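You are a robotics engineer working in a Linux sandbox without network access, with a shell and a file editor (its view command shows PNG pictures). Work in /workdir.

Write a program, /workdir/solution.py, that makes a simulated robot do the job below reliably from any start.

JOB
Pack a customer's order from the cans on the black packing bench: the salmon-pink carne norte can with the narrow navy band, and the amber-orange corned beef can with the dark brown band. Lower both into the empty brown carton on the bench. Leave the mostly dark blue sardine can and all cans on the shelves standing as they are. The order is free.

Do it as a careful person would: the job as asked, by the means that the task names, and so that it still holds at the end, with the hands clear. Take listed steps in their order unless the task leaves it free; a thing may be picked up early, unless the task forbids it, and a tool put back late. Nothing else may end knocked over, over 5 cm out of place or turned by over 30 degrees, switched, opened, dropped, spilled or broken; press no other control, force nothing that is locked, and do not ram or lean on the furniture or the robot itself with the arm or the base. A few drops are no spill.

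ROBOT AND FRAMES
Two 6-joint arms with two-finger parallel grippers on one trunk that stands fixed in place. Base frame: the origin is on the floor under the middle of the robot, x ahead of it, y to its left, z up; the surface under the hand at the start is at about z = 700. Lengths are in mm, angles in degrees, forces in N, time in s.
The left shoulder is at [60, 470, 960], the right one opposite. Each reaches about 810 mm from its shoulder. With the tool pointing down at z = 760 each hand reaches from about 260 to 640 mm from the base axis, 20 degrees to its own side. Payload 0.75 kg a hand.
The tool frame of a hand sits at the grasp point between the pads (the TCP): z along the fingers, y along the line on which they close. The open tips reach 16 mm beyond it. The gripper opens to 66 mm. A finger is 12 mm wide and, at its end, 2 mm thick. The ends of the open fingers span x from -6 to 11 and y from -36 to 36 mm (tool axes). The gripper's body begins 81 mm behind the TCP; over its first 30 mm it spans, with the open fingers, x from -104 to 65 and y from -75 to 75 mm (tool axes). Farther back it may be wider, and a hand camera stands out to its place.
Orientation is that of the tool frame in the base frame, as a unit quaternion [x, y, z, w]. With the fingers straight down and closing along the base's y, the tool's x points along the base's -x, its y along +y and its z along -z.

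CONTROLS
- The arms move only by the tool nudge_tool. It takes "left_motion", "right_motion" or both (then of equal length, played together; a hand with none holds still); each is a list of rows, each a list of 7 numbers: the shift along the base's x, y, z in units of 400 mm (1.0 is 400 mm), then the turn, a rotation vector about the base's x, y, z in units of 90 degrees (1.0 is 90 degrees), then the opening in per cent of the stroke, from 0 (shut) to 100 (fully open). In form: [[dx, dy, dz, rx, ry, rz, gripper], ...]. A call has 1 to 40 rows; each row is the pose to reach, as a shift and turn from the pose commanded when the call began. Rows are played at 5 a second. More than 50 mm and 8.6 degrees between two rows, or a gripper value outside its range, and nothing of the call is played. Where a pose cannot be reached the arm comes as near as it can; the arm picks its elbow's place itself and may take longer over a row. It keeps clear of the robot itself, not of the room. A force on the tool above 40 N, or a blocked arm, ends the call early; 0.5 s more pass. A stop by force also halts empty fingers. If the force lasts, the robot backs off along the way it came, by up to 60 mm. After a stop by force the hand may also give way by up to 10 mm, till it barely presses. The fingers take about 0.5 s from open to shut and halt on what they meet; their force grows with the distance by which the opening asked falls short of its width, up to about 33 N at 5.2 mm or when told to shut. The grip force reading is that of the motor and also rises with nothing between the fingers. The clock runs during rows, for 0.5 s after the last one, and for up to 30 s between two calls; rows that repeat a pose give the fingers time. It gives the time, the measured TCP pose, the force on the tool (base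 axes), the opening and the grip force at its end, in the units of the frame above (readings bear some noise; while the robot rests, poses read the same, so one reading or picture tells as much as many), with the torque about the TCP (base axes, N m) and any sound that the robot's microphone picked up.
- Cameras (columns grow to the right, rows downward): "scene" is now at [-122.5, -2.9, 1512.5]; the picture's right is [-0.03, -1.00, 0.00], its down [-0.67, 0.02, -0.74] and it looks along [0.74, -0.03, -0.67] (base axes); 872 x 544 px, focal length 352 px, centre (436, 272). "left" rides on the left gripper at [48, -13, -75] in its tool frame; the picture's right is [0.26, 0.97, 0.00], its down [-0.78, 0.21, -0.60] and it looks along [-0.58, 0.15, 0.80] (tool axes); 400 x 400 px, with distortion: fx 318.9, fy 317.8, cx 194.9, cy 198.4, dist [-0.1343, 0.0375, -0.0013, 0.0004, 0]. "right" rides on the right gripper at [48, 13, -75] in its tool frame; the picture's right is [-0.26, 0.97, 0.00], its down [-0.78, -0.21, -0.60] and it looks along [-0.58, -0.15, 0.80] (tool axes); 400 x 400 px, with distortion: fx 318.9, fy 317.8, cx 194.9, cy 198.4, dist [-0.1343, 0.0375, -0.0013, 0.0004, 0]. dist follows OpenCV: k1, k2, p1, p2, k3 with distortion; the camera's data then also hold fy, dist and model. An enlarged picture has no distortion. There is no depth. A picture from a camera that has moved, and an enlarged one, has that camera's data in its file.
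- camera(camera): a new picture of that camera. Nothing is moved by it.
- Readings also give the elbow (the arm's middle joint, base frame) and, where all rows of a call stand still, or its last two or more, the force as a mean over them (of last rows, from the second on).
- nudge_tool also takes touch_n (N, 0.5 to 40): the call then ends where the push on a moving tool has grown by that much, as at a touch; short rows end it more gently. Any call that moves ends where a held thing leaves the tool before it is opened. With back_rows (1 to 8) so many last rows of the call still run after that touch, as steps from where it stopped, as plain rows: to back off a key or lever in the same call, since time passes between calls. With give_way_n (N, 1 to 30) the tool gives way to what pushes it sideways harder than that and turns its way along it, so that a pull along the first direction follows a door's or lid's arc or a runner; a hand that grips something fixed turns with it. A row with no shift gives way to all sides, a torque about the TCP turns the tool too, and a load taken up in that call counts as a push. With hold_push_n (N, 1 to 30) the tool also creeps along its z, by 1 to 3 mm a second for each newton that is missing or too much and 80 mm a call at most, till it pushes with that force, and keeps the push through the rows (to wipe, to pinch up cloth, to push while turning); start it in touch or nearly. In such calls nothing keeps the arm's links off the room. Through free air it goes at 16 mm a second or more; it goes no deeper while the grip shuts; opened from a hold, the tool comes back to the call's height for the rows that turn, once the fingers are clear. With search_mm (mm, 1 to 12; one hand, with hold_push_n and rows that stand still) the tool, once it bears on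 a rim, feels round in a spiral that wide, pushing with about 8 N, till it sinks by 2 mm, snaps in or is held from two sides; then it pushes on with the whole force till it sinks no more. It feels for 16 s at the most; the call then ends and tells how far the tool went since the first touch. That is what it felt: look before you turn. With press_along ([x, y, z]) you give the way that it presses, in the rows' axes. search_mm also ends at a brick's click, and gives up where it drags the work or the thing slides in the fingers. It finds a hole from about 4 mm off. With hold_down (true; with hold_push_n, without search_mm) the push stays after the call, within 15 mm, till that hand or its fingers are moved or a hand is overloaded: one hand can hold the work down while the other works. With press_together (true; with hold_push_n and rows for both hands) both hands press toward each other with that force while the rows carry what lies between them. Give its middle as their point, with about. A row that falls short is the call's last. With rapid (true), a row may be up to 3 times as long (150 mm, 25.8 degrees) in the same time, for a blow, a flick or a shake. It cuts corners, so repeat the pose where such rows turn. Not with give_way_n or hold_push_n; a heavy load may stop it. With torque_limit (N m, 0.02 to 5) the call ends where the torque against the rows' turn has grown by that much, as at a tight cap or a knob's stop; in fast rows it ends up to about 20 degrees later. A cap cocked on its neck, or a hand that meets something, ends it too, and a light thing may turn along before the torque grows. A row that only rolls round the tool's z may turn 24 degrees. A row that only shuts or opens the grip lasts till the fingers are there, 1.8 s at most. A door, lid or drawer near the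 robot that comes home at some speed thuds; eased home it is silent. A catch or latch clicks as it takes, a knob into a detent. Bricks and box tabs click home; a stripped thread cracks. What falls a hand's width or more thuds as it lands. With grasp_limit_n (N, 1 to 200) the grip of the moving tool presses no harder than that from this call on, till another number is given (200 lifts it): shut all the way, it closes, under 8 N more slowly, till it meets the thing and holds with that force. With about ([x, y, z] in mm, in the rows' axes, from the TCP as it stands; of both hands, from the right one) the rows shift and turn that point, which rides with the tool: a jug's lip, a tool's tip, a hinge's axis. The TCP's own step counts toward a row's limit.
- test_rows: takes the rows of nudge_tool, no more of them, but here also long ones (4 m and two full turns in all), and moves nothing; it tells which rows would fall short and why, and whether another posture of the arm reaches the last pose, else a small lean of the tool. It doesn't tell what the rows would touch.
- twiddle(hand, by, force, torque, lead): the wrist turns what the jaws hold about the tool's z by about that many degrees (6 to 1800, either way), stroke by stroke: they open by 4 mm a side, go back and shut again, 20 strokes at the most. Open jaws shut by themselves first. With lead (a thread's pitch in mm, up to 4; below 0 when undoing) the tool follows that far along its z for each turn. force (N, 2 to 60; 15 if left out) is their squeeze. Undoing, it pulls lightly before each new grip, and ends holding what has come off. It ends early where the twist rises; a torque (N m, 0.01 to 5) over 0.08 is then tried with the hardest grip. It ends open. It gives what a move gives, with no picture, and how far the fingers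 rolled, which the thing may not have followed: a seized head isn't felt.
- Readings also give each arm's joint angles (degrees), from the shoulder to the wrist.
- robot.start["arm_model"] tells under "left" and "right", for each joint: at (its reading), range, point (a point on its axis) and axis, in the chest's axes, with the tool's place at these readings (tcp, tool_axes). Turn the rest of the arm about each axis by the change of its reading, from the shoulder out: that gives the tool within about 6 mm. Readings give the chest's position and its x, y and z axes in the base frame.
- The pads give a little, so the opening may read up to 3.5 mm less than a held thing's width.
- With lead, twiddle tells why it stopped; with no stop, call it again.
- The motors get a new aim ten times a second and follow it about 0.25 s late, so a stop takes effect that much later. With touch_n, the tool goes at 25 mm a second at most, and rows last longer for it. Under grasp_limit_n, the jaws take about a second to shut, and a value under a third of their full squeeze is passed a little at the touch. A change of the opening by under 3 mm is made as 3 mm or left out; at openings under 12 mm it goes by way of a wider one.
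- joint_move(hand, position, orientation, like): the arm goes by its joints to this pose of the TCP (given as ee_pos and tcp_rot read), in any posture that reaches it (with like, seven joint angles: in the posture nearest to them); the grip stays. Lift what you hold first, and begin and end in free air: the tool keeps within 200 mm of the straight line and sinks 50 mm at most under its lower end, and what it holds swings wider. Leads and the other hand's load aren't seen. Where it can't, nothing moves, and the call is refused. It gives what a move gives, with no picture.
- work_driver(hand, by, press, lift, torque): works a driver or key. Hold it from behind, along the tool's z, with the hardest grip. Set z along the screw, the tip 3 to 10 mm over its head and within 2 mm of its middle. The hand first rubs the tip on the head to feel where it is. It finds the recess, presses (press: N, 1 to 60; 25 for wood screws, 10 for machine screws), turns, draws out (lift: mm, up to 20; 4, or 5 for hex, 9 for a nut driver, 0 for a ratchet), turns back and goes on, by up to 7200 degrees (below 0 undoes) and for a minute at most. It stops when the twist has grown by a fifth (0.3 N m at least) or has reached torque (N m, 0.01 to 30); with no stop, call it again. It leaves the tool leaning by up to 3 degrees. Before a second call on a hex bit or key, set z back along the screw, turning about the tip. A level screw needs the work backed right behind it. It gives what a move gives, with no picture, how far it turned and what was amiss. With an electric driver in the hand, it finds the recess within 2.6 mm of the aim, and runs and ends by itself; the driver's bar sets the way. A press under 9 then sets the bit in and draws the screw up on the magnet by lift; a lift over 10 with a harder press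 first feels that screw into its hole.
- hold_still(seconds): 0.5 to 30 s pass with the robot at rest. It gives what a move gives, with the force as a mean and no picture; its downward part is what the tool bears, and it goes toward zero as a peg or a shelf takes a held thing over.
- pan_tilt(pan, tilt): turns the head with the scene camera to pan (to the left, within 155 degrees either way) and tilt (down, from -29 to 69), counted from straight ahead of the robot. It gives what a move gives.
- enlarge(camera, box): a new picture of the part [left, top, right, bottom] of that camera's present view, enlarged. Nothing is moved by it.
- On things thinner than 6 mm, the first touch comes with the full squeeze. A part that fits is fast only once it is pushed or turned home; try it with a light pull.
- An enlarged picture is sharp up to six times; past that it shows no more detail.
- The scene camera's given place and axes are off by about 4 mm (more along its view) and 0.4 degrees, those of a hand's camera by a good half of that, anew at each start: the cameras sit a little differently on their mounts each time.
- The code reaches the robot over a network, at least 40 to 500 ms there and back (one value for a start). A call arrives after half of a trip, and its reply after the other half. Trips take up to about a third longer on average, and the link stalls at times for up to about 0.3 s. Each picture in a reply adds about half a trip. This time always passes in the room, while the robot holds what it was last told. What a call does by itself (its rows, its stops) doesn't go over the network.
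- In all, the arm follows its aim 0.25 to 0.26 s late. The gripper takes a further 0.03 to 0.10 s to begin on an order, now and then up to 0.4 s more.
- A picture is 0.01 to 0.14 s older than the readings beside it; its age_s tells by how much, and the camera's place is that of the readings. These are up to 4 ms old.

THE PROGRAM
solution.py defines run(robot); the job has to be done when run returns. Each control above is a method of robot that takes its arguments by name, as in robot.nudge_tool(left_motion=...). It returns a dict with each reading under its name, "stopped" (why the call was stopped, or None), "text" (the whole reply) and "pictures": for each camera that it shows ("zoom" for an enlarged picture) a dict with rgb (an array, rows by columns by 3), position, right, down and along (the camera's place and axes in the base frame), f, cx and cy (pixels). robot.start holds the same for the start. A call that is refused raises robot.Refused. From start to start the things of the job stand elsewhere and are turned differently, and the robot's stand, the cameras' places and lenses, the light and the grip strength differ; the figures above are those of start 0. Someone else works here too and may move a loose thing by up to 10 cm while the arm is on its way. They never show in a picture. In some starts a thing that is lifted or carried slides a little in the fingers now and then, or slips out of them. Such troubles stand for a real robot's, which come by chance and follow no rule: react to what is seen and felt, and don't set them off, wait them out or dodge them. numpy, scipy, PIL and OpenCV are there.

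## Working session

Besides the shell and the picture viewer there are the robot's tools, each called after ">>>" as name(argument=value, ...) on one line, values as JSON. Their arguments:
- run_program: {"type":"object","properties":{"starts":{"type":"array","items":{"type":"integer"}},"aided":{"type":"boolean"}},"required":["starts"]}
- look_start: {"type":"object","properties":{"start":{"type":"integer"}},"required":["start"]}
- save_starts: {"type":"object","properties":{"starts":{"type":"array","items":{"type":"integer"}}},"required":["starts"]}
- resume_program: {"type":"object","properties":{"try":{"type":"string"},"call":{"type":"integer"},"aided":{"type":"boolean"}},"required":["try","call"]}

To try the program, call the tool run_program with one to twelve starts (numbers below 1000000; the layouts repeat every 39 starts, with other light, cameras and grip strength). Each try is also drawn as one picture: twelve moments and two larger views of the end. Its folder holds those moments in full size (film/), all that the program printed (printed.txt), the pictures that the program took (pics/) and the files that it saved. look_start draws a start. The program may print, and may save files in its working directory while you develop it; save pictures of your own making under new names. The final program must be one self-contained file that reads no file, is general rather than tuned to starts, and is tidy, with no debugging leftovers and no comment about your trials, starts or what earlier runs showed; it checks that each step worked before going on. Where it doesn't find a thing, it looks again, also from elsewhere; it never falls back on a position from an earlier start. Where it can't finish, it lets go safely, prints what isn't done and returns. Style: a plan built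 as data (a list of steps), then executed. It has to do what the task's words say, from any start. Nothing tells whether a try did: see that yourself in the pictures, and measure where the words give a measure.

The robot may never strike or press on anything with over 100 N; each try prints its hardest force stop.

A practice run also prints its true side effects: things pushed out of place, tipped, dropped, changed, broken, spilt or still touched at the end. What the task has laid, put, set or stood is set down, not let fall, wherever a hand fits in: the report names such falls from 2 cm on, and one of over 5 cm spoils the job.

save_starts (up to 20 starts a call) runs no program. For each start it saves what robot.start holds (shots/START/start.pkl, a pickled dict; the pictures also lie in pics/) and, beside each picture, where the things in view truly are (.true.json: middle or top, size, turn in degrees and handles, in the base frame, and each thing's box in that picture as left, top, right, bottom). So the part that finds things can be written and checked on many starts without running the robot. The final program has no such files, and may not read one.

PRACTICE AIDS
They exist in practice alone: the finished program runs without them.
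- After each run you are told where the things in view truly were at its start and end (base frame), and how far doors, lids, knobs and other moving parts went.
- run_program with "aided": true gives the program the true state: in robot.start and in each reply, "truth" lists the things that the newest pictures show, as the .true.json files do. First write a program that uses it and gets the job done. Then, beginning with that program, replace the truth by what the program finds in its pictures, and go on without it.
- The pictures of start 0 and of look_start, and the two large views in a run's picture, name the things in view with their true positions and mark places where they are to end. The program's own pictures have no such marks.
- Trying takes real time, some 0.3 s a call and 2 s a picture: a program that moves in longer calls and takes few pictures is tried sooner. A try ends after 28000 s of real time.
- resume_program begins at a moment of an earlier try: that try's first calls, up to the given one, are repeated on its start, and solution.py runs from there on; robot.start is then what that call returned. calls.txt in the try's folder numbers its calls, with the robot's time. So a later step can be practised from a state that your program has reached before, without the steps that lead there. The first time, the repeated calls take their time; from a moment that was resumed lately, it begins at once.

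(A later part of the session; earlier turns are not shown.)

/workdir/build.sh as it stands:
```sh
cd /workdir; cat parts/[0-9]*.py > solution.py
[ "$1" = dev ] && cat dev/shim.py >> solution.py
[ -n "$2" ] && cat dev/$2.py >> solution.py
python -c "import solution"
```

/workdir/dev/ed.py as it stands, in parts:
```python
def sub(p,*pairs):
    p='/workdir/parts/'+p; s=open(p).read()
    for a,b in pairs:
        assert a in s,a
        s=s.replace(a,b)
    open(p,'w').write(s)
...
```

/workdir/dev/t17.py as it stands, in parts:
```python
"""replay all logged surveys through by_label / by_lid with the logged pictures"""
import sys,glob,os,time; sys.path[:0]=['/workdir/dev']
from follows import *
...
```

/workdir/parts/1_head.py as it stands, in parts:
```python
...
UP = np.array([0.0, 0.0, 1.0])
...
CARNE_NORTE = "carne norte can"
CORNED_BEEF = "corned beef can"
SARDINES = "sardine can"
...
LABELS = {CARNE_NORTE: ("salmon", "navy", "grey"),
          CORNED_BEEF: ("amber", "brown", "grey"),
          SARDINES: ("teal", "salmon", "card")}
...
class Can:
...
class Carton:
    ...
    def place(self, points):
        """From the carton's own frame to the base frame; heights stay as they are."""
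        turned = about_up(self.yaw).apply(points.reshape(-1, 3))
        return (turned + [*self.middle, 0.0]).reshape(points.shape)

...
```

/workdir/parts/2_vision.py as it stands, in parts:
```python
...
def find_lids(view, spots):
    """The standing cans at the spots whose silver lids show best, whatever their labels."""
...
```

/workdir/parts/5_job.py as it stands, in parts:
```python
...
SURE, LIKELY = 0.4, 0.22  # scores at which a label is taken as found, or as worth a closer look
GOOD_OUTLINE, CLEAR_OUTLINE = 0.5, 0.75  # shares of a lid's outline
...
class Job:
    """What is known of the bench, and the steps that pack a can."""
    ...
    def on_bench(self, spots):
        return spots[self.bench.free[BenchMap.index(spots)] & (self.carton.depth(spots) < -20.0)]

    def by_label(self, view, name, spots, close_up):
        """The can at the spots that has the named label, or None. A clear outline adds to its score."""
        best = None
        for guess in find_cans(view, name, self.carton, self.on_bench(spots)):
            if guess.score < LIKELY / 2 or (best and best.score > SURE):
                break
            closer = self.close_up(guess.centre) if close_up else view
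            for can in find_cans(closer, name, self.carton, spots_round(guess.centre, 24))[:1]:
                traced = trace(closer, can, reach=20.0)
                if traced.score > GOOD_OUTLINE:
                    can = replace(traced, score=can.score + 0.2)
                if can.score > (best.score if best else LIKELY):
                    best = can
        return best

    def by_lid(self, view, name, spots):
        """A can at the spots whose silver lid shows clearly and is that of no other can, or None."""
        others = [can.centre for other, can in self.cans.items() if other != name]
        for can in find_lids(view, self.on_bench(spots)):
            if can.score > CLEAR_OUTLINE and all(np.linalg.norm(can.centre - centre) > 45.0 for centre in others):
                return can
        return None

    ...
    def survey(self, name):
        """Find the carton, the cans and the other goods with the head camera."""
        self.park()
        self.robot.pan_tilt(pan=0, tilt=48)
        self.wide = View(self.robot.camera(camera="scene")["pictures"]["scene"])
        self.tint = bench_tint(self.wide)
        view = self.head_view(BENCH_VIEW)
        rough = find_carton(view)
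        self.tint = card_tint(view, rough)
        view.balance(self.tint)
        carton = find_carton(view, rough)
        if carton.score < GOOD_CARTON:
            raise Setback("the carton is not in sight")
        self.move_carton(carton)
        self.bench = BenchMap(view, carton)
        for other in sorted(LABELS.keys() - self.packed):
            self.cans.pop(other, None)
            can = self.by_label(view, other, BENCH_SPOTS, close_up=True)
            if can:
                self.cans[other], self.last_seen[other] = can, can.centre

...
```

```bash
cd /workdir && python dev/sumry.py $(ls runs | grep ^017)
```

```text
== 017_start39
 carn rel(112,295) 0.90 | az-40 l15 r-0 clr 32 cost 13 !line_up: it is no longer where it 
 carn rel(100,239) 0.79 | az-100 l20 r-0 clr 23 cost 23 !lift: it has slipped out of the
 carn rel(87,243) 0.82 | az-95 l20 r0 clr 25 cost 20 >> az0 l17 r-3 clr 20  [ 8.5 59.9]
 corn rel(70,-348) 0.54 | az-15 l10 r0 clr 32 cost 24 >> az25 l9 r-1 clr 13  [  3.3 -60. ]
== 017_start40
 carn rel(128,212) 0.43 | az-111 l25 r9 clr 13 cost 88 >> az-21 l25 r6 clr 16  [24.7 59.7]
 corn rel(94,-266) 0.80 | az65 l25 r0 clr 26 cost 39 >> az5 l24 r2 clr 13  [ 27.3 -60.3]
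== 017_start42
 carn rel(142,364) 0.89 | az35 l25 r0 clr 23 cost 51 >> az-45 l23 r-1 clr 12  [-3.3 60. ]
 corn rel(166,-244) 0.80 | az5 l20 r0 clr 30 cost 19 >> az10 l19 r-0 clr 13  [ 19.3 -60.2]
== 017_start43
 carn rel(82,345) 0.94 | az25 l20 r0 clr 32 cost 17 >> az-10 l19 r1 clr 23  [16.8 59.8]
 corn rel(190,-308) 0.81 | az-5 l20 r-0 clr 32 cost 16 >> az5 l17 r0 clr 18  [ 18.9 -60.3]
== 017_start44
 carn rel(183,251) 0.48 | az-5 l20 r-0 clr 25 cost 11 >> az-35 l17 r0 clr 16  [ 1.3 60. ]
 corn rel(215,-314) 0.72 | az20 l20 r0 clr 32 cost 18 >> az-0 l19 r1 clr 16  [ 22.4 -60.6]
== 017_start45
 carn rel(153,245) 0.90 | az-55 l20 r0 clr 25 cost 13 >> az-15 l19 r-1 clr 20  [16.7 59.8]
 corn rel(148,-261) 0.78 | az25 l10 r0 clr 30 cost 24 !line_up: it is no longer where it 
 corn rel(212,-299) 0.79 | az15 l10 r-0 clr 32 cost 23 >> az5 l7 r0 clr 13  [ -4.7 -60. ]
== 017_start46
 carn rel(106,349) 0.88 | az20 l15 r-0 clr 31 cost 16 !line_up: it is no longer where it 
 carn rel(39,422) 0.90 | az35 l10 r0 clr 32 cost 22 >> az-40 l10 r-0 clr 18  [-11.7  60.1]
 corn rel(193,-340) 0.85 | az0 l15 r0 clr 32 cost 17 >> az0 l16 r0 clr 20  [ 19.7 -60.1]
== 017_start47
 carn rel(149,338) 0.79 | az-5 l20 r-0 clr 32 cost 17 >> az-40 l17 r1 clr 16  [ 1.3 60. ]
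 corn rel(159,-298) 0.83 | az15 l20 r-0 clr 32 cost 20 >> az-0 l16 r1 clr 13  [ 14.7 -60.3]
== 017_start48
 carn rel(84,286) 0.90 | az-60 l15 r0 clr 30 cost 16 >> az-25 l14 r1 clr 19  [ 4.5 60. ]
 corn rel(156,-328) 0.72 | az20 l15 r-0 clr 32 cost 21 !line_up: it is no longer where it 
 corn rel(198,-303) 0.75 | az20 l20 r0 clr 32 cost 18 >> az-0 l17 r1 clr 18  [ 19.3 -60.2]
== 017_start49
 carn rel(79,350) 0.82 | az25 l15 r-0 clr 32 cost 18 >> az-35 l14 r1 clr 20  [-3.9 60. ]
 corn rel(166,-246) 0.82 | az10 l15 r-0 clr 32 cost 19 >> az5 l12 r1 clr 16  [  7.9 -60. ]
== 017_start50
 carn rel(160,214) 0.75 | az-70 l30 r0 clr 14 cost 42 >> az-0 l27 r0 clr 24  [25.  74.7]
 corn rel(90,-342) 0.74 | az55 l15 r-0 clr 32 cost 28 >> az-0 l15 r1 clr 18  [ 15.1 -60.2]
== 017_start51
 carn rel(100,354) 0.86 | az20 l20 r0 clr 28 cost 22 >> az-35 l18 r0 clr 16  [ 0.9 60. ]
 corn rel(80,-250) 0.48 | az95 l20 r0 clr 26 cost 28 >> az0 l19 r-1 clr 16  [ 23.2 -60.3]
```

```bash
cd /workdir && for r in 015_start3 015_start11 015_start1; do python dev/sumry.py $r; grep -n "pan_tilt" runs/$r/calls.txt | cut -c1-110 | head -14; done
```

```text
== 015_start3
 carn rel(148,364) 0.62 | az-45 l25 r0 clr 25 cost 45 !grasp: toppled for practice.
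 carn rel(48,283) 0.40 | az-65 l25 r0 clr 32 cost 47 >> az-45 l25 r1 clr 12  [17.3 44.5]
 corn rel(170,-244) 0.64 | az10 l20 r-0 clr 29 cost 18 !line_up: it is no longer where it 
 corn rel(79,65) lying 37 0.37 !search: it is not in sight.
 corn rel(56,58) lying -134 0.38 !search: it is not in sight.
 corn rel(74,72) lying 46 0.37 !search: it is not in sight.
 corn rel(76,70) lying 43 0.36 !search: it is not in sight.
 corn rel(74,72) lying 46 0.37 !search: it is not in sight.
 corn rel(74,72) lying 46 0.36 !search: it is not in sight.
3:3 7.0 s pan_tilt
34:34 63.1 s pan_tilt
93:93 151.0 s pan_tilt
109:109 177.9 s pan_tilt
129:129 224.7 s pan_tilt
148:148 263.0 s pan_tilt
168:168 309.5 s pan_tilt
188:188 356.3 s pan_tilt
208:208 402.9 s pan_tilt
228:228 449.5 s pan_tilt
248:248 496.3 s pan_tilt
268:268 543.0 s pan_tilt
== 015_start11
 carn rel(160,214) 0.45 | az-70 l30 r0 clr 14 cost 42 !grasp: toppled for practice.
 carn rel(78,285) lying 141 0.61 | az-39 l-5 r-6 clr 23 cost 170 !line_up: it is no longer where it 
 carn rel(150,227) lying 141 0.50 | az-39 l35 r-18 clr 9 cost 184 >> az4 l-53 r-0 clr 20  [ -0.5 327.2] !carry: it has slipped out of the
 carn rel(5,247) lying 167 0.59 | az-13 l-5 r-18 clr 0 cost 293 !choose_grip: no hand can get round it.
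 carn rel(5,248) lying 167 0.59 | az-13 l-5 r-18 clr 0 cost 293 !choose_grip: no hand can get round it.
 carn rel(6,248) lying 167 0.59 | az-13 l-5 r-18 clr 0 cost 293 !choose_grip: no hand can get round it.
 carn rel(6,248) lying 167 0.59 | az-13 l-15 r-24 clr 0 cost 293 !choose_grip: no hand can get round it.
 carn rel(5,247) lying 167 0.59 | az-13 l-5 r-18 clr 0 cost 293 !choose_grip: no hand can get round it.
 carn rel(6,248) lying 167 0.59 | az-13 l-5 r-18 clr 0 cost 292 !choose_grip: no hand can get round it.
 carn rel(4,247) lying 167 0.59 | az-13 l-5 r-18 clr 0 cost 294 !choose_grip: no hand can get round it.
 corn rel(94,-344) 0.57 | az-40 l15 r-0 clr 32 cost 18 !grasp: toppled for practice.
 corn rel(167,-347) lying -32 0.42 | az-32 l-5 r0 clr 28 cost 143 >> az13 l-6 r0 clr 27  [  91.8 -322. ] !inspect: it is still on the bench.
 corn rel(82,-307) lying 13 0.47 | az13 l-35 r0 clr 24 cost 113 !lift: it has slipped out of the
 corn rel(73,-308) lying 14 0.47 | az14 l-35 r0 clr 24 cost 111 >> az109 l54 r0 clr 32  [ 147.6 -308.2] !inspect: it is still on the bench.
 corn rel(140,-300) 0.62 | az45 l15 r-0 clr 32 cost 15 >> az25 l14 r1 clr 20  [ 5.  59.9] !inspect: it is still on the bench.
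3:3 9.5 s pan_tilt
34:34 53.3 s pan_tilt
50:50 80.6 s pan_tilt
90:90 132.5 s pan_tilt
97:97 141.2 s pan_tilt
104:104 150.0 s pan_tilt
111:111 158.9 s pan_tilt
118:118 167.9 s pan_tilt
125:125 176.9 s pan_tilt
132:132 185.9 s pan_tilt
139:139 194.9 s pan_tilt
175:175 243.5 s pan_tilt
218:218 301.9 s pan_tilt
248:248 341.2 s pan_tilt
== 015_start1
 carn rel(131,213) 0.30 search rel(131,214) 0.31 | az-117 l15 r10 clr 13 cost 100 !grasp: toppled for practice.
 carn - search rel(166,150) lying -55 0.25 | az-55 l35 r-12 clr 0 cost 382 !choose_grip: no hand can get round it.
 carn - search rel(168,149) lying -54 0.24 | az-54 l35 r-12 clr 0 cost 374 !choose_grip: no hand can get round it.
 carn - search rel(168,148) lying -52 0.24 | az-52 l35 r-12 clr 0 cost 377 !choose_grip: no hand can get round it.
 carn - search rel(168,149) lying -52 0.24 | az-52 l35 r-12 clr 0 cost 375 !choose_grip: no hand can get round it.
 carn - !search: it is not in sight.
 carn - search rel(166,149) lying -52 0.24 | az-52 l35 r-12 clr 0 cost 373 !choose_grip: no hand can get round it.
 carn - search rel(167,149) lying -52 0.24 | az-52 l35 r-6 clr 0 cost 373 !choose_grip: no hand can get round it.
 carn - search rel(164,150) lying -52 0.26 | az-52 l35 r-12 clr 0 cost 370 !choose_grip: no hand can get round it.
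 carn - search rel(158,155) lying -52 0.24 | az-52 l35 r-18 clr 0 cost 365 !choose_grip: no hand can get round it.
 corn rel(93,-265) 0.58 | az70 l20 r0 clr 25 cost 35 !grasp: toppled for practice.
 corn - !search: it is not in sight.
 corn - !search: it is not in sight. !search: it is still on the bench.
3:3 10.7 s pan_tilt
40:40 80.5 s pan_tilt
53:53 103.2 s pan_tilt
66:66 125.7 s pan_tilt
79:79 148.7 s pan_tilt
92:92 171.8 s pan_tilt
109:109 206.9 s pan_tilt
122:122 230.0 s pan_tilt
135:135 253.4 s pan_tilt
148:148 276.2 s pan_tilt
161:161 299.1 s pan_tilt
194:194 356.6 s pan_tilt
212:212 392.3 s pan_tilt
230:230 427.9 s pan_tilt
```

```bash
cd /workdir && cat > dev/only_corned.py <<'EOF'


# ---- development only: the first can is already in the carton
ORDER = (CORNED_BEEF,)
_init = Job.__init__
def _new_init(self, robot):
    _init(self, robot); self._pre = True
Job.__init__ = _new_init
_mc = Job.move_carton
def _new_mc(self, carton):
    if self._pre:
        self._pre = False; self.carton = carton; self.packed.add(CARNE_NORTE)
        self.cans[CARNE_NORTE] = Can(carton.place(np.array([15.0, 55.0, 748.0])), UP)
    _mc(self, carton)
Job.move_carton = _new_mc
EOF
cat > dev/only_carne.py <<'EOF'


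# ---- development only: one can
ORDER = (CARNE_NORTE,)
EOF
sh build.sh dev only_corned; sed -n 104,110p runs/015_start3/calls.txt | cut -c1-150
```

```text
104 166.9 s nudge_tool
105 167.2 s camera
106 169.3 s nudge_tool
107 172.1 s nudge_tool
108 176.6 s nudge_tool
109 177.9 s pan_tilt
110 178.1 s camera
```

>>> resume_program(try="015_start3", call=108, aided=true)

```text
start 3: the program ran to its end; ended at 291 s after 74 calls; force stops 0; side effects: none; picture: runs/018_start3/film.png
truly, at the start (base frame, mm): carne norte can middle [633.0, 283.0, 744.0], turned 124.0 degrees; can carton top [486.0, -76.0, 704.0], turned -90.0 degrees; corned beef can middle [648.0, -320.0, 744.0], turned 38.0 degrees; can carton right flap middle [490.0, -267.0, 838.0], turned to 232.0 degrees (shut 0.0, open 130.0); can carton front flap middle [367.0, -84.0, 833.0], turned to 252.0 degrees (shut 0.0, open 130.0); can carton back flap middle [574.0, -56.0, 835.0], turned to 245.0 degrees (shut 0.0, open 130.0); can carton middle [464.0, -90.0, 786.0], turned -90.0 degrees; can carton left flap middle [461.0, 112.0, 833.0], turned to 245.0 degrees (shut 0.0, open 130.0)
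truly, at the end (base frame, mm): carne norte can middle [466.0, -41.0, 748.0], turned -110.0 degrees; corned beef can middle [485.0, -130.0, 748.0], turned -51.0 degrees
truly, parts that move: can carton right flap turns from 0 (shut) to 130 (open) degrees: 232 at the start, 232 to 232.1 on the way, 232.1 at the end; can carton front flap turns from 0 (shut) to 130 (open) degrees: 252 at the start, 252 to 252.1 on the way, 252.1 at the end; can carton back flap turns from 0 (shut) to 130 (open) degrees: 245 at the start, 245 to 245.1 on the way, 245.1 at the end; can carton left flap turns from 0 (shut) to 130 (open) degrees: 245 at the start, 245 to 245 on the way, 245 at the end; snack carton front flap turns from 0 (shut) to 130 (open) degrees: 250 at the start, 250 to 250 on the way, 250 at the end; snack carton left flap turns from 0 (shut) to 130 (open) degrees: 250 at the start, 250 to 250 on the way, 250 at the end; snack carton right flap turns from 0 (shut) to 130 (open) degrees: 184 at the start, 184 to 184 on the way, 184 at the end
The corned beef can stands in the carton.
```

```bash
cd /workdir && python dev/sumry.py 018_start3; head -60 runs/018_start3/trace.txt | cut -c1-200
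```

```text
== 018_start3
 corn rel(148,472) lying -150 0.34 search rel(74,-233) 0.78 | az110 l15 r0 clr 20 cost 36 >> az15 l13 r-0 clr 16  [ 12. -60.]
survey corned beef can t0
   side score 0.25 d [ 3.  25.5 -1.7] dhead 11 tilt -0.6
   side score 0.53 d [-4.3 -5.5  0.2] dhead 10 tilt -9.5
   side score 0.21 d [-1.  -0.1 -0.2] dhead 5 tilt 0.5
   lid score 0.93 d [ 6.9  2.9 -5.7] tilt [1.  0.9]
   carton [483.5 -71.9] 0.0 1.08 {'carne': '[498.5 -16.9 748. ] 0.00', 'corne': '[631.4 400.1 726.5] lying -150 0.34', 'sardi': '[610.  387.3 744. ] 0.71'}
search corned beef can t178
   lid score 0.68 d [-15.1  11.2  19.3] tilt [-0.   0.5]
   lid score 0.60 d [-24.3 -14.6  26.3] tilt [1.4 0.8]
   lid score 0.28 d [-2.8  6.4  1.6] tilt [ 7.9 13.7]
   lid score 0.27 d [-73.2  66.3 156.7] tilt [24.8 13.1]
   t188.3 go [431. 350. 943.] az10 l0 r0 err [-3.2  3.3 -2.7] F [-12.9   5.   -2. ] w 66.0/0  
   lid score 0.87 d [10.7  6.6 -7.1] tilt [ 4.5 -0.3]
   lid score 0.35 d [ 0.2  9.4 17.6] tilt [35.1 10.8]
   lid score 0.15 d [-5.1  2.5 -4.2] tilt [0.1 0.2]
   t191.6 go [427. 206. 943.] az-30 l-15 r0 err [ 2.1 -0.7 -1.1] F [-17.3  12.1  -3.5] w 66.0/0  
   t194.1 go [479. 211. 943.] az-30 l5 r-0 err [ -0.3  -2.9 -17. ] F [ 19.2 -13.   -0.4] w 66.0/0  
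   t195.3 go [479. 211. 943.] az-30 l3 r-0 err [-1.8  0.8 -4.4] F [-0.3 -1.1 -9.6] w 66.0/0  
   lid score 0.15 d [-22.7  26.3  30.7] tilt [0.7 2. ]
   t200.2 go [ 290.  620. 1080.] az30 l0 r0 err [ 5.1 -2.  20.6] F [-4.6 -3.9 -8.9] w 66.0/0  
   t205.4 go [ 553. -293.  943.] az70 l15 r0 err [-4.7 -2.8  3.8] F [-19.3  -5.2  -4. ] w 66.0/0  
   t209.0 go [ 524. -302.  943.] az20 l-5 r-0 err [0.4 1.2 0.6] F [-22.6  -8.5  -4.6] w 66.0/0  
   lid score 0.98 d [-10.9 -27.8   5.3] tilt [ 2.4 -4.7]
   lid score 0.97 d [-5.3  0.2  4.9] tilt [ 2.  -4.9]
   lid score 0.15 d [2.8 3.9 6.2] tilt [-1.   0.8]
   lid score 0.18 d [-11.5   3.2  -6.1] tilt [ 4.8 21.7]
   lid score 0.08 d [-87.3 -95.1 167.4] tilt [ 0.9 -1.1]
   t213.9 go [ 290. -620. 1080.] az-30 l0 r0 err [ 2.7  1.8 -5.3] F [ 2.6 -0.9 -4.8] w 66.0/0  
   lid score 0.78 d [ 25.6 -11.5  -8.5] tilt [ 0.7 -0.9]
   carton [483.5 -71.9] 0.0 1.08 {'carne': '[498.5 -16.9 748. ] 0.00', 'sardi': '[610.  387.3 744. ] 0.71', 'corne': '[ 557.  -305.4  744. ] 0.78'}
choose_grip corned beef can t214
   grip [ 557. -306.  777.] az110 l15 r0 clr 20 cost 36
take_aim corned beef can t214
   t222.0 go [ 581. -371.  928.] az110 l15 r0 err [-3.7 -1.2  3.6] F [-26.8  -2.1  -4.7] w 66.0/0  
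   lid score 0.93 d [ 0.3  7.7 20.4] tilt [ 0.3 -5. ]
   calib twist [-6.2 -1.1  0.2] shift [ -2.6   6.  -12.6] tcp [ -2.6   6.  -12.6]
line_up corned beef can t222
   t223.9 go [ 560. -314.  923.] az110 l15 r0 err [  2.1  -1.3 -16.9] F [28.4  4.2  0.7] w 66.0/0  
   t225.1 go [ 560. -314.  923.] az110 l15 r2 err [-1.3  0.2 -4.7] F [-0.1 -0.5 -7.9] w 66.0/0  
   t226.4 go [ 560. -314.  888.] az110 l15 r2 err [ 0.9  0.6 14.3] F [17.9  1.8  2.5] w 66.0/0  
   t227.8 go [ 560. -314.  873.] az110 l15 r1 err [-0.2  0.5  8.9] F [8.7 0.9 4.9] w 66.0/0  
   t229.1 go [ 560. -314.  852.] az110 l15 r-0 err [0.7 0.8 2.9] F [4.1 1.  5.9] w 66.0/0  
   t230.5 go [ 560. -314.  825.] az110 l15 r-1 err [0.3 1.1 0.7] F [5.9 1.3 5.8] w 66.0/0  
   lid score 0.93 d [-2.2 -0.2 -2.8] tilt [-0.   0.5]
   calib twist [-5.7 -1.1  0.1] shift [-0.4  5.9 -9.9] tcp [-0.4  5.9 -9.9]
   t232.1 go [ 560. -314.  825.] az110 l15 r0 err [-0.5 -0.3 -1.3] F [5.2 1.3 4.4] w 66.0/0  
   lid score 0.93 d [ 0.6 -0.3 -0.5] tilt [-0.2 -0.2]
   calib twist [-5.9 -0.9  0.1] shift [-0.8  6.4 -9.4] tcp [-0.8  6.4 -9.4]
grasp corned beef can t232
   t233.7 go [ 557. -306.  822.] az110 l15 r0 err [ 0.3 -1.9  0.2] F [6.2 0.2 4.3] w 66.0/0  
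   t234.9 go [ 557. -306.  809.] az110 l15 r0 err [-0.1 -0.3  0.7] F [4.6 0.2 5.6] w 66.0/0  
   t236.1 go [ 557. -306.  797.] az110 l15 r0 err [ 0.3 -0.1 -0.1] F [ 4.1 -0.3  5. ] w 66.0/0  
   t237.2 go [ 557. -306.  784.] az110 l15 r0 err [-0.6  0.3  0.3] F [4.7 0.3 4.2] w 66.0/0  
   t238.4 go [ 557. -306.  777.] az110 l15 r0 err [-1.5  0.2 -1.2] F [-2.7 -0.9  4.4] w 66.0/0  
   lid score 0.87 d [ 1.1 -0.8 -0.6] tilt [ 1.4 -0.8]
   fingers 0.0 w 52.3/33 [ 556. -306.  776.] az110 l15 r0 [-16.4  -3.3   4.9] 
   lid score 0.88 d [ 2.1 -0.3 -0.8] tilt [ 1.1 -1.2]
lift corned beef can t241
   t245.0 go [ 556. -306.  978.] az110 l15 r0 err [  1.3  -0.4 -28.1] F [ -2.   -0.4 -10.6] w 52.3/32  
   lid score 0.88 d [0.1 0.1 0. ] tilt [-0.1 -0.7]
```

```bash
cd /workdir && cat dev/ed.py | head -20; cat > /tmp/e5.py <<'EOF'
import sys; sys.path.insert(0,'/workdir/dev')
from ed import *
sub('/workdir/parts/5_job.py',
('''    def by_label(self, view, name, spots, close_up):''',
'''    def vacant(self, name, centre, score):
        """Whether no other can is known, with more than that score, to be at a place."""
        return all(np.linalg.norm(can.centre - centre) > 45.0
                   for other, can in self.cans.items() if other != name and can.score > score)

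    def by_label(self, view, name, spots, close_up):'''),
('''                if can.score > (best.score if best else LIKELY):''',
'''                if can.score > (best.score if best else LIKELY) and self.vacant(name, can.centre, can.score):'''),
('''        """A can at the spots whose silver lid shows clearly and is that of no other can, or None."""
        others = [can.centre for other, can in self.cans.items() if other != name]
        for can in find_lids(view, self.on_bench(spots)):
            if can.score > CLEAR_OUTLINE and all(np.linalg.norm(can.centre - centre) > 45.0 for centre in others):
                return can
''',
'''        """A can at the spots whose lid shows clearly, or None. It counts only while the sardines are seen elsewhere."""
        for can in find_lids(view, self.on_bench(spots)):
            if can.score > CLEAR_OUTLINE and SARDINES in self.cans and self.vacant(name, can.centre, LIKELY):
                return can
'''),
('''        for other in sorted(LABELS.keys() - self.packed):''','''        for other in sorted(LABELS.keys() - self.packed, reverse=True):'''),
)
EOF
python /tmp/e5.py && sh build.sh dev only_carne; sed -n 85,91p runs/015_start11/calls.txt | cut -c1-150
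```

```text
def sub(p,*pairs):
    p='/workdir/parts/'+p; s=open(p).read()
    for a,b in pairs:
        assert a in s,a
        s=s.replace(a,b)
    open(p,'w').write(s)
def cut(p,a,b,new):
    p='/workdir/parts/'+p; s=open(p).read(); i=s.index(a); j=s.index(b,i) if b else len(s)
    open(p,'w').write(s[:i]+new+s[j:])
85 120.1 s nudge_tool
86 122.9 s nudge_tool
87 125.0 s nudge_tool
88 127.0 s nudge_tool
89 131.4 s nudge_tool
90 132.5 s pan_tilt
91 132.6 s cameraTraceback (most recent call last):
  File "/tmp/e5.py", line 3, in <module>
    sub('/workdir/parts/5_job.py',
    ~~~^^^^^^^^^^^^^^^^^^^^^^^^^^^
    ('''    def by_label(self, view, name, spots, close_up):''',
    ^^^^^^^^^^^^^^^^^^^^^^^^^^^^^^^^^^^^^^^^^^^^^^^^^^^^^^^^^^^^
    ...<19 lines>...
    ('''        for other in sorted(LABELS.keys() - self.packed):''','''        for other in sorted(LABELS.keys() - self.packed, reverse=True):'''),
    ^^^^^^^^^^^^^^^^^^^^^^^^^^^^^^^^^^^^^^^^^^^^^^^^^^^^^^^^^^^^^^^^^^^^^^^^^^^^^^^^^^^^^^^^^^^^^^^^^^^^^^^^^^^^^^^^^^^^^^^^^^^^^^^^^^^^^^^^^^^^^^^^
    )
    ^
  File "/workdir/dev/ed.py", line 2, in sub
    p='/workdir/parts/'+p; s=open(p).read()
                             ~~~~^^^
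FileNotFoundError: [Errno 2] No such file or directory: '/workdir/parts//workdir/parts/5_job.py'
```

>>> resume_program(try="015_start11", call=89, aided=true)

```text
start 11: the program ran to its end; ended at 195 s after 52 calls; force stops 0; side effects: can top was dropped, not set down; carne norte can was let fall 9 cm into its place; picture: runs/019_start11/film.png
truly, at the start (base frame, mm): carne norte can middle [547.0, 136.0, 744.0], turned 49.0 degrees; can carton top [386.0, -77.0, 704.0], turned -90.0 degrees; corned beef can middle [477.0, -420.0, 744.0], turned 24.0 degrees; can carton left flap middle [361.0, 112.0, 833.0], turned to 245.0 degrees (shut 0.0, open 130.0); can carton front flap middle [267.0, -85.0, 833.0], turned to 252.0 degrees (shut 0.0, open 130.0); can carton right flap middle [390.0, -268.0, 838.0], turned to 232.0 degrees (shut 0.0, open 130.0); can carton back flap middle [474.0, -56.0, 835.0], turned to 245.0 degrees (shut 0.0, open 130.0); can carton middle [364.0, -90.0, 786.0], turned -90.0 degrees
truly, at the end (base frame, mm): carne norte can middle [391.0, 169.0, 727.0], turned -103.0 degrees; can carton top [386.0, -77.0, 704.0], turned -90.0 degrees; corned beef can middle [402.0, -138.0, 748.0], turned 58.0 degrees
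truly, parts that move: can carton left flap turns from 0 (shut) to 130 (open) degrees: 245 at the start, 245 to 245 on the way, 245 at the end; can carton front flap turns from 0 (shut) to 130 (open) degrees: 252 at the start, 252 to 252 on the way, 252 at the end; can carton right flap turns from 0 (shut) to 130 (open) degrees: 232 at the start, 232 to 232 on the way, 232 at the end; can carton back flap turns from 0 (shut) to 130 (open) degrees: 245 at the start, 245 to 245 on the way, 245 at the end; snack carton front flap turns from 0 (shut) to 130 (open) degrees: 250 at the start, 250 to 250 on the way, 250 at the end; snack carton right flap turns from 0 (shut) to 130 (open) degrees: 184 at the start, 184 to 184 on the way, 184 at the end
The corned beef can stands in the carton.
```

```bash
cd /workdir && sed -i "s#'/workdir/parts/5_job.py'#'5_job.py'#" /tmp/e5.py && python /tmp/e5.py && sh build.sh dev only_carne && tail -3 solution.py
```

```text
# ---- development only: one can
ORDER = (CARNE_NORTE,)
```

>>> resume_program(try="015_start11", call=89, aided=true)

```text
start 11: the program ran to its end; ended at 372 s after 173 calls; force stops 0; side effects: none; picture: runs/020_start11/film.png
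truly, at the start (base frame, mm): carne norte can middle [547.0, 136.0, 744.0], turned 49.0 degrees; can carton top [386.0, -77.0, 704.0], turned -90.0 degrees; corned beef can middle [477.0, -420.0, 744.0], turned 24.0 degrees; can carton left flap middle [361.0, 112.0, 833.0], turned to 245.0 degrees (shut 0.0, open 130.0); can carton front flap middle [267.0, -85.0, 833.0], turned to 252.0 degrees (shut 0.0, open 130.0); can carton right flap middle [390.0, -268.0, 838.0], turned to 232.0 degrees (shut 0.0, open 130.0); can carton back flap middle [474.0, -56.0, 835.0], turned to 245.0 degrees (shut 0.0, open 130.0); can carton middle [364.0, -90.0, 786.0], turned -90.0 degrees
truly, at the end (base frame, mm): carne norte can middle [382.0, -19.0, 748.0], turned 109.0 degrees; can carton top [386.0, -77.0, 704.0], turned -90.0 degrees; corned beef can middle [477.0, -420.0, 744.0], turned 24.0 degrees; can carton right flap middle [390.0, -267.0, 838.0], turned to 232.0 degrees (shut 0.0, open 130.0)
truly, parts that move: can carton left flap turns from 0 (shut) to 130 (open) degrees: 245 at the start, 245 to 252.7 on the way, 252.7 at the end; can carton front flap turns from 0 (shut) to 130 (open) degrees: 252 at the start, 252 to 252 on the way, 252 at the end; can carton right flap turns from 0 (shut) to 130 (open) degrees: 232 at the start, 232 to 232 on the way, 232 at the end; can carton back flap turns from 0 (shut) to 130 (open) degrees: 245 at the start, 245 to 245 on the way, 245 at the end; snack carton front flap turns from 0 (shut) to 130 (open) degrees: 250 at the start, 250 to 250 on the way, 250 at the end; snack carton right flap turns from 0 (shut) to 130 (open) degrees: 184 at the start, 184 to 184 on the way, 184 at the end; snack carton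 left flap turns from 0 (shut) to 130 (open) degrees: 250 at the start, 250 to 250 on the way, 250 at the end
The carne norte can: it is still on the bench.
The carne norte can: it has slipped out of the fingers.
The carne norte can: it is still on the bench.
The carne norte can stands in the carton.
```

>>> resume_program(try="015_start1", call=39, aided=true)

```text
start 1: the program ran to its end; ended at 824 s after 421 calls; force stops 0; side effects: carton far flap was changed; can top was dropped, not set down; carne norte can was let fall 8 cm into its place; picture: runs/021_start1/film.png
truly, at the start (base frame, mm): carne norte can middle [618.0, 235.0, 744.0], turned -118.0 degrees; can carton top [486.0, 24.0, 704.0], turned -90.0 degrees; corned beef can middle [580.0, -245.0, 744.0], turned -80.0 degrees; can carton front flap middle [367.0, 16.0, 833.0], turned to 252.0 degrees (shut 0.0, open 130.0); can carton left flap middle [461.0, 212.0, 833.0], turned to 245.0 degrees (shut 0.0, open 130.0); can carton right flap middle [490.0, -167.0, 838.0], turned to 232.0 degrees (shut 0.0, open 130.0); can carton back flap middle [574.0, 44.0, 835.0], turned to 245.0 degrees (shut 0.0, open 130.0); can carton middle [464.0, 10.0, 786.0], turned -90.0 degrees
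truly, at the end (base frame, mm): carne norte can middle [661.0, 151.0, 727.0], turned -145.0 degrees; corned beef can middle [580.0, -245.0, 744.0], turned -80.0 degrees
truly, parts that move: can carton front flap turns from 0 (shut) to 130 (open) degrees: 252 at the start, 252 to 252.2 on the way, 252.2 at the end; can carton left flap turns from 0 (shut) to 130 (open) degrees: 245 at the start, 245 to 245.1 on the way, 245.1 at the end; can carton right flap turns from 0 (shut) to 130 (open) degrees: 232 at the start, 232 to 232 on the way, 232 at the end; can carton back flap turns from 0 (shut) to 130 (open) degrees: 245 at the start, 245 to 258 on the way, 258 at the end; snack carton front flap turns from 0 (shut) to 130 (open) degrees: 250 at the start, 250 to 257.3 on the way, 257.3 at the end; snack carton right flap turns from 0 (shut) to 130 (open) degrees: 184 at the start, 184 to 184.6 on the way, 184.6 at the end
The carne norte can: no hand can get round it.
The carne norte can: it is no longer where it was.
The carne norte can: something is in the way of the fingers.
The carne norte can: it is no longer where it was.
The carne norte can: something is in the way of the fingers.
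The carne norte can: something is in the way of the fingers.
The carne norte can: it is no longer where it was.
The carne norte can: it is no longer where it was.
The carne norte can: it is no longer where it was.
The carne norte can: something is in the way of the fingers.
NOT DONE: the carne norte can is not packed.
```

```bash
cd /workdir && python dev/sumry.py 020_start11 021_start1
```

```text
== 020_start11
 carn rel(3,247) lying 167 0.77 | az-13 l-10 r-24 clr 0 cost 297 | az-13 l-5 r-12 clr 16 cost 179 >> az57 l-5 r-0 clr 26  [  3.1 396.7] !inspect: it is still on the bench.
 carn rel(6,393) lying -121 0.68 | az59 l35 r6 clr 20 cost 115 !lift: it has slipped out of the
 carn rel(-73,393) lying -127 0.75 | az53 l35 r6 clr 20 cost 121 >> az-42 l-54 r-1 clr 31  [-48.  393.2] !inspect: it is still on the bench.
 carn rel(-55,386) 0.89 | az-105 l15 r0 clr 32 cost 31 >> az-35 l13 r-1 clr 19  [-7.  60.1]
== 021_start1
 carn - search rel(153,148) lying -53 0.47 | az-53 l35 r-18 clr 0 cost 395 | az-53 l20 r12 clr 0 cost 300 !choose_grip: no hand can get round it.
 carn - search rel(158,156) lying -52 0.46 | az-52 l35 r-18 clr 0 cost 362 | az-52 l35 r-18 clr 6 cost 285 !line_up: it is no longer where it 
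 carn - search rel(158,155) lying -53 0.45 | az127 l-40 r24 clr 0 cost 385 | az127 l-35 r18 clr 8 cost 292 !grasp: something is in the way o
 carn - search rel(171,166) lying -51 0.49 | az-51 l30 r6 clr 0 cost 347 | az-51 l30 r0 clr 12 cost 245 !line_up: it is no longer where it 
 carn - search rel(171,166) lying -51 0.48 | az129 l-35 r12 clr 0 cost 366 | az129 l-35 r12 clr 16 cost 270 !grasp: something is in the way o
 carn - search rel(171,158) lying -51 0.51 | az-51 l35 r-12 clr 0 cost 363 | az-51 l30 r12 clr 8 cost 273 !grasp: something is in the way o
 carn - search rel(179,160) lying -51 0.50 | az-51 l35 r-24 clr 8 cost 324 !line_up: it is no longer where it 
 carn rel(193,134) lying -57 0.26 search rel(179,154) lying -49 0.55 | az131 l-40 r24 clr 4 cost 363 !line_up: it is no longer where it 
 carn rel(193,134) lying -57 0.26 search rel(178,154) lying -49 0.55 | az-49 l40 r-12 clr 4 cost 365 !line_up: it is no longer where it 
 carn - search rel(179,160) lying -50 0.52 | az-50 l20 r12 clr 0 cost 364 | az130 l-30 r-6 clr 16 cost 240 !grasp: something is in the way o
```

```bash
cd /workdir && ls runs | tail -5 && tail -4 solution.py && grep -n "vacant" parts/5_job.py
```

```text
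017_start51
018_start3
019_start11
020_start11
021_start1


# ---- development only: one can
ORDER = (CARNE_NORTE,)
76:    def vacant(self, name, centre, score):
92:                if can.score > (best.score if best else LIKELY) and self.vacant(name, can.centre, can.score):
99:            if can.score > CLEAR_OUTLINE and SARDINES in self.cans and self.vacant(name, can.centre, LIKELY):
```

View /workdir/runs/021_start1/film.png

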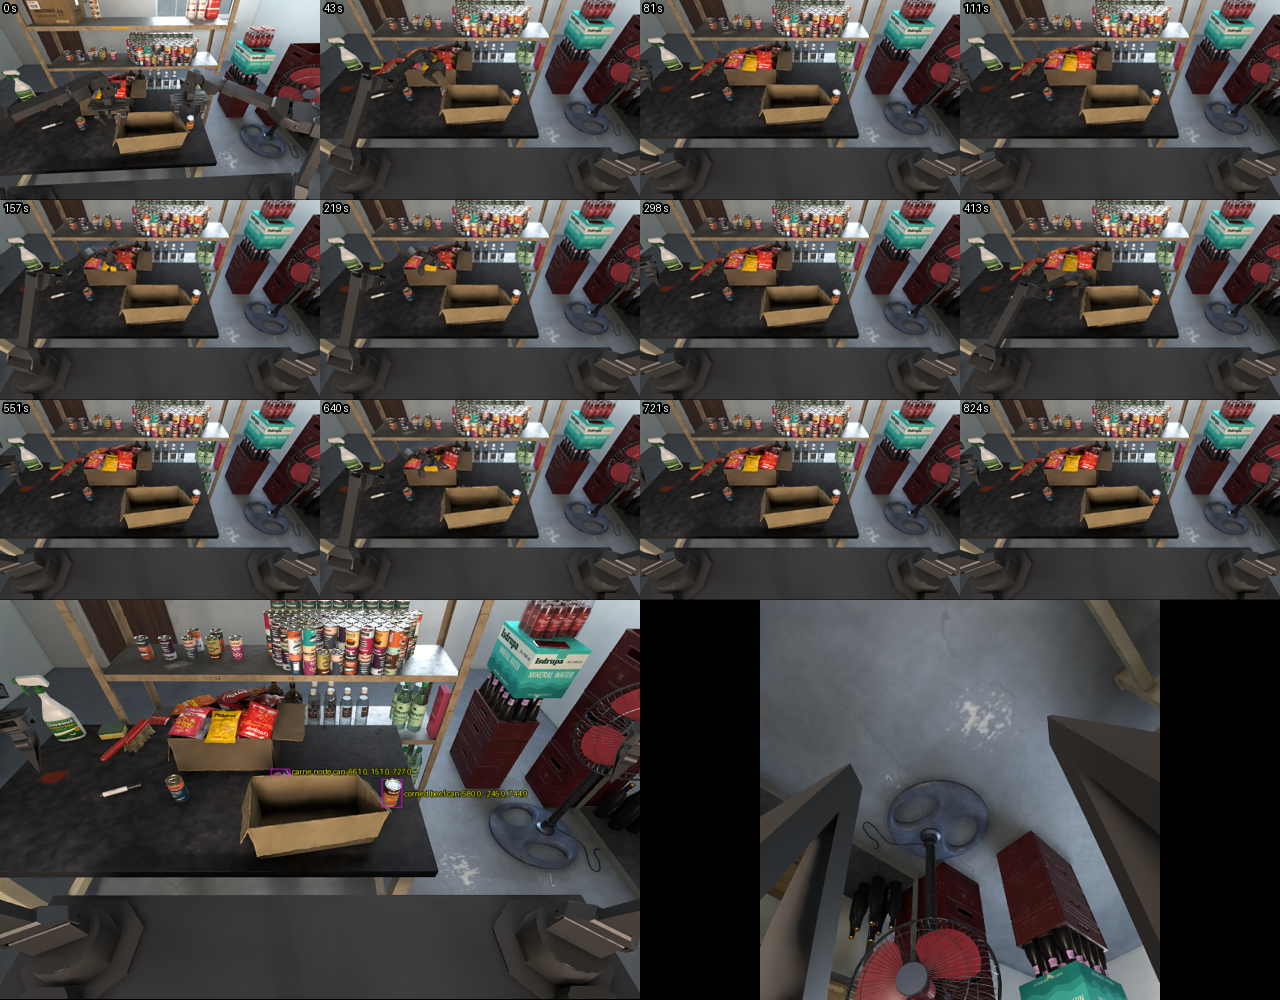

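```bash
cd /workdir && sh build.sh dev && tail -3 solution.py
```

```text
    try: _run(_Rec(robot))
    finally:
        print("end t%.0f" % _ST["clock"]); _pk.dump(_LOG, open("log.pkl", "wb"))
```

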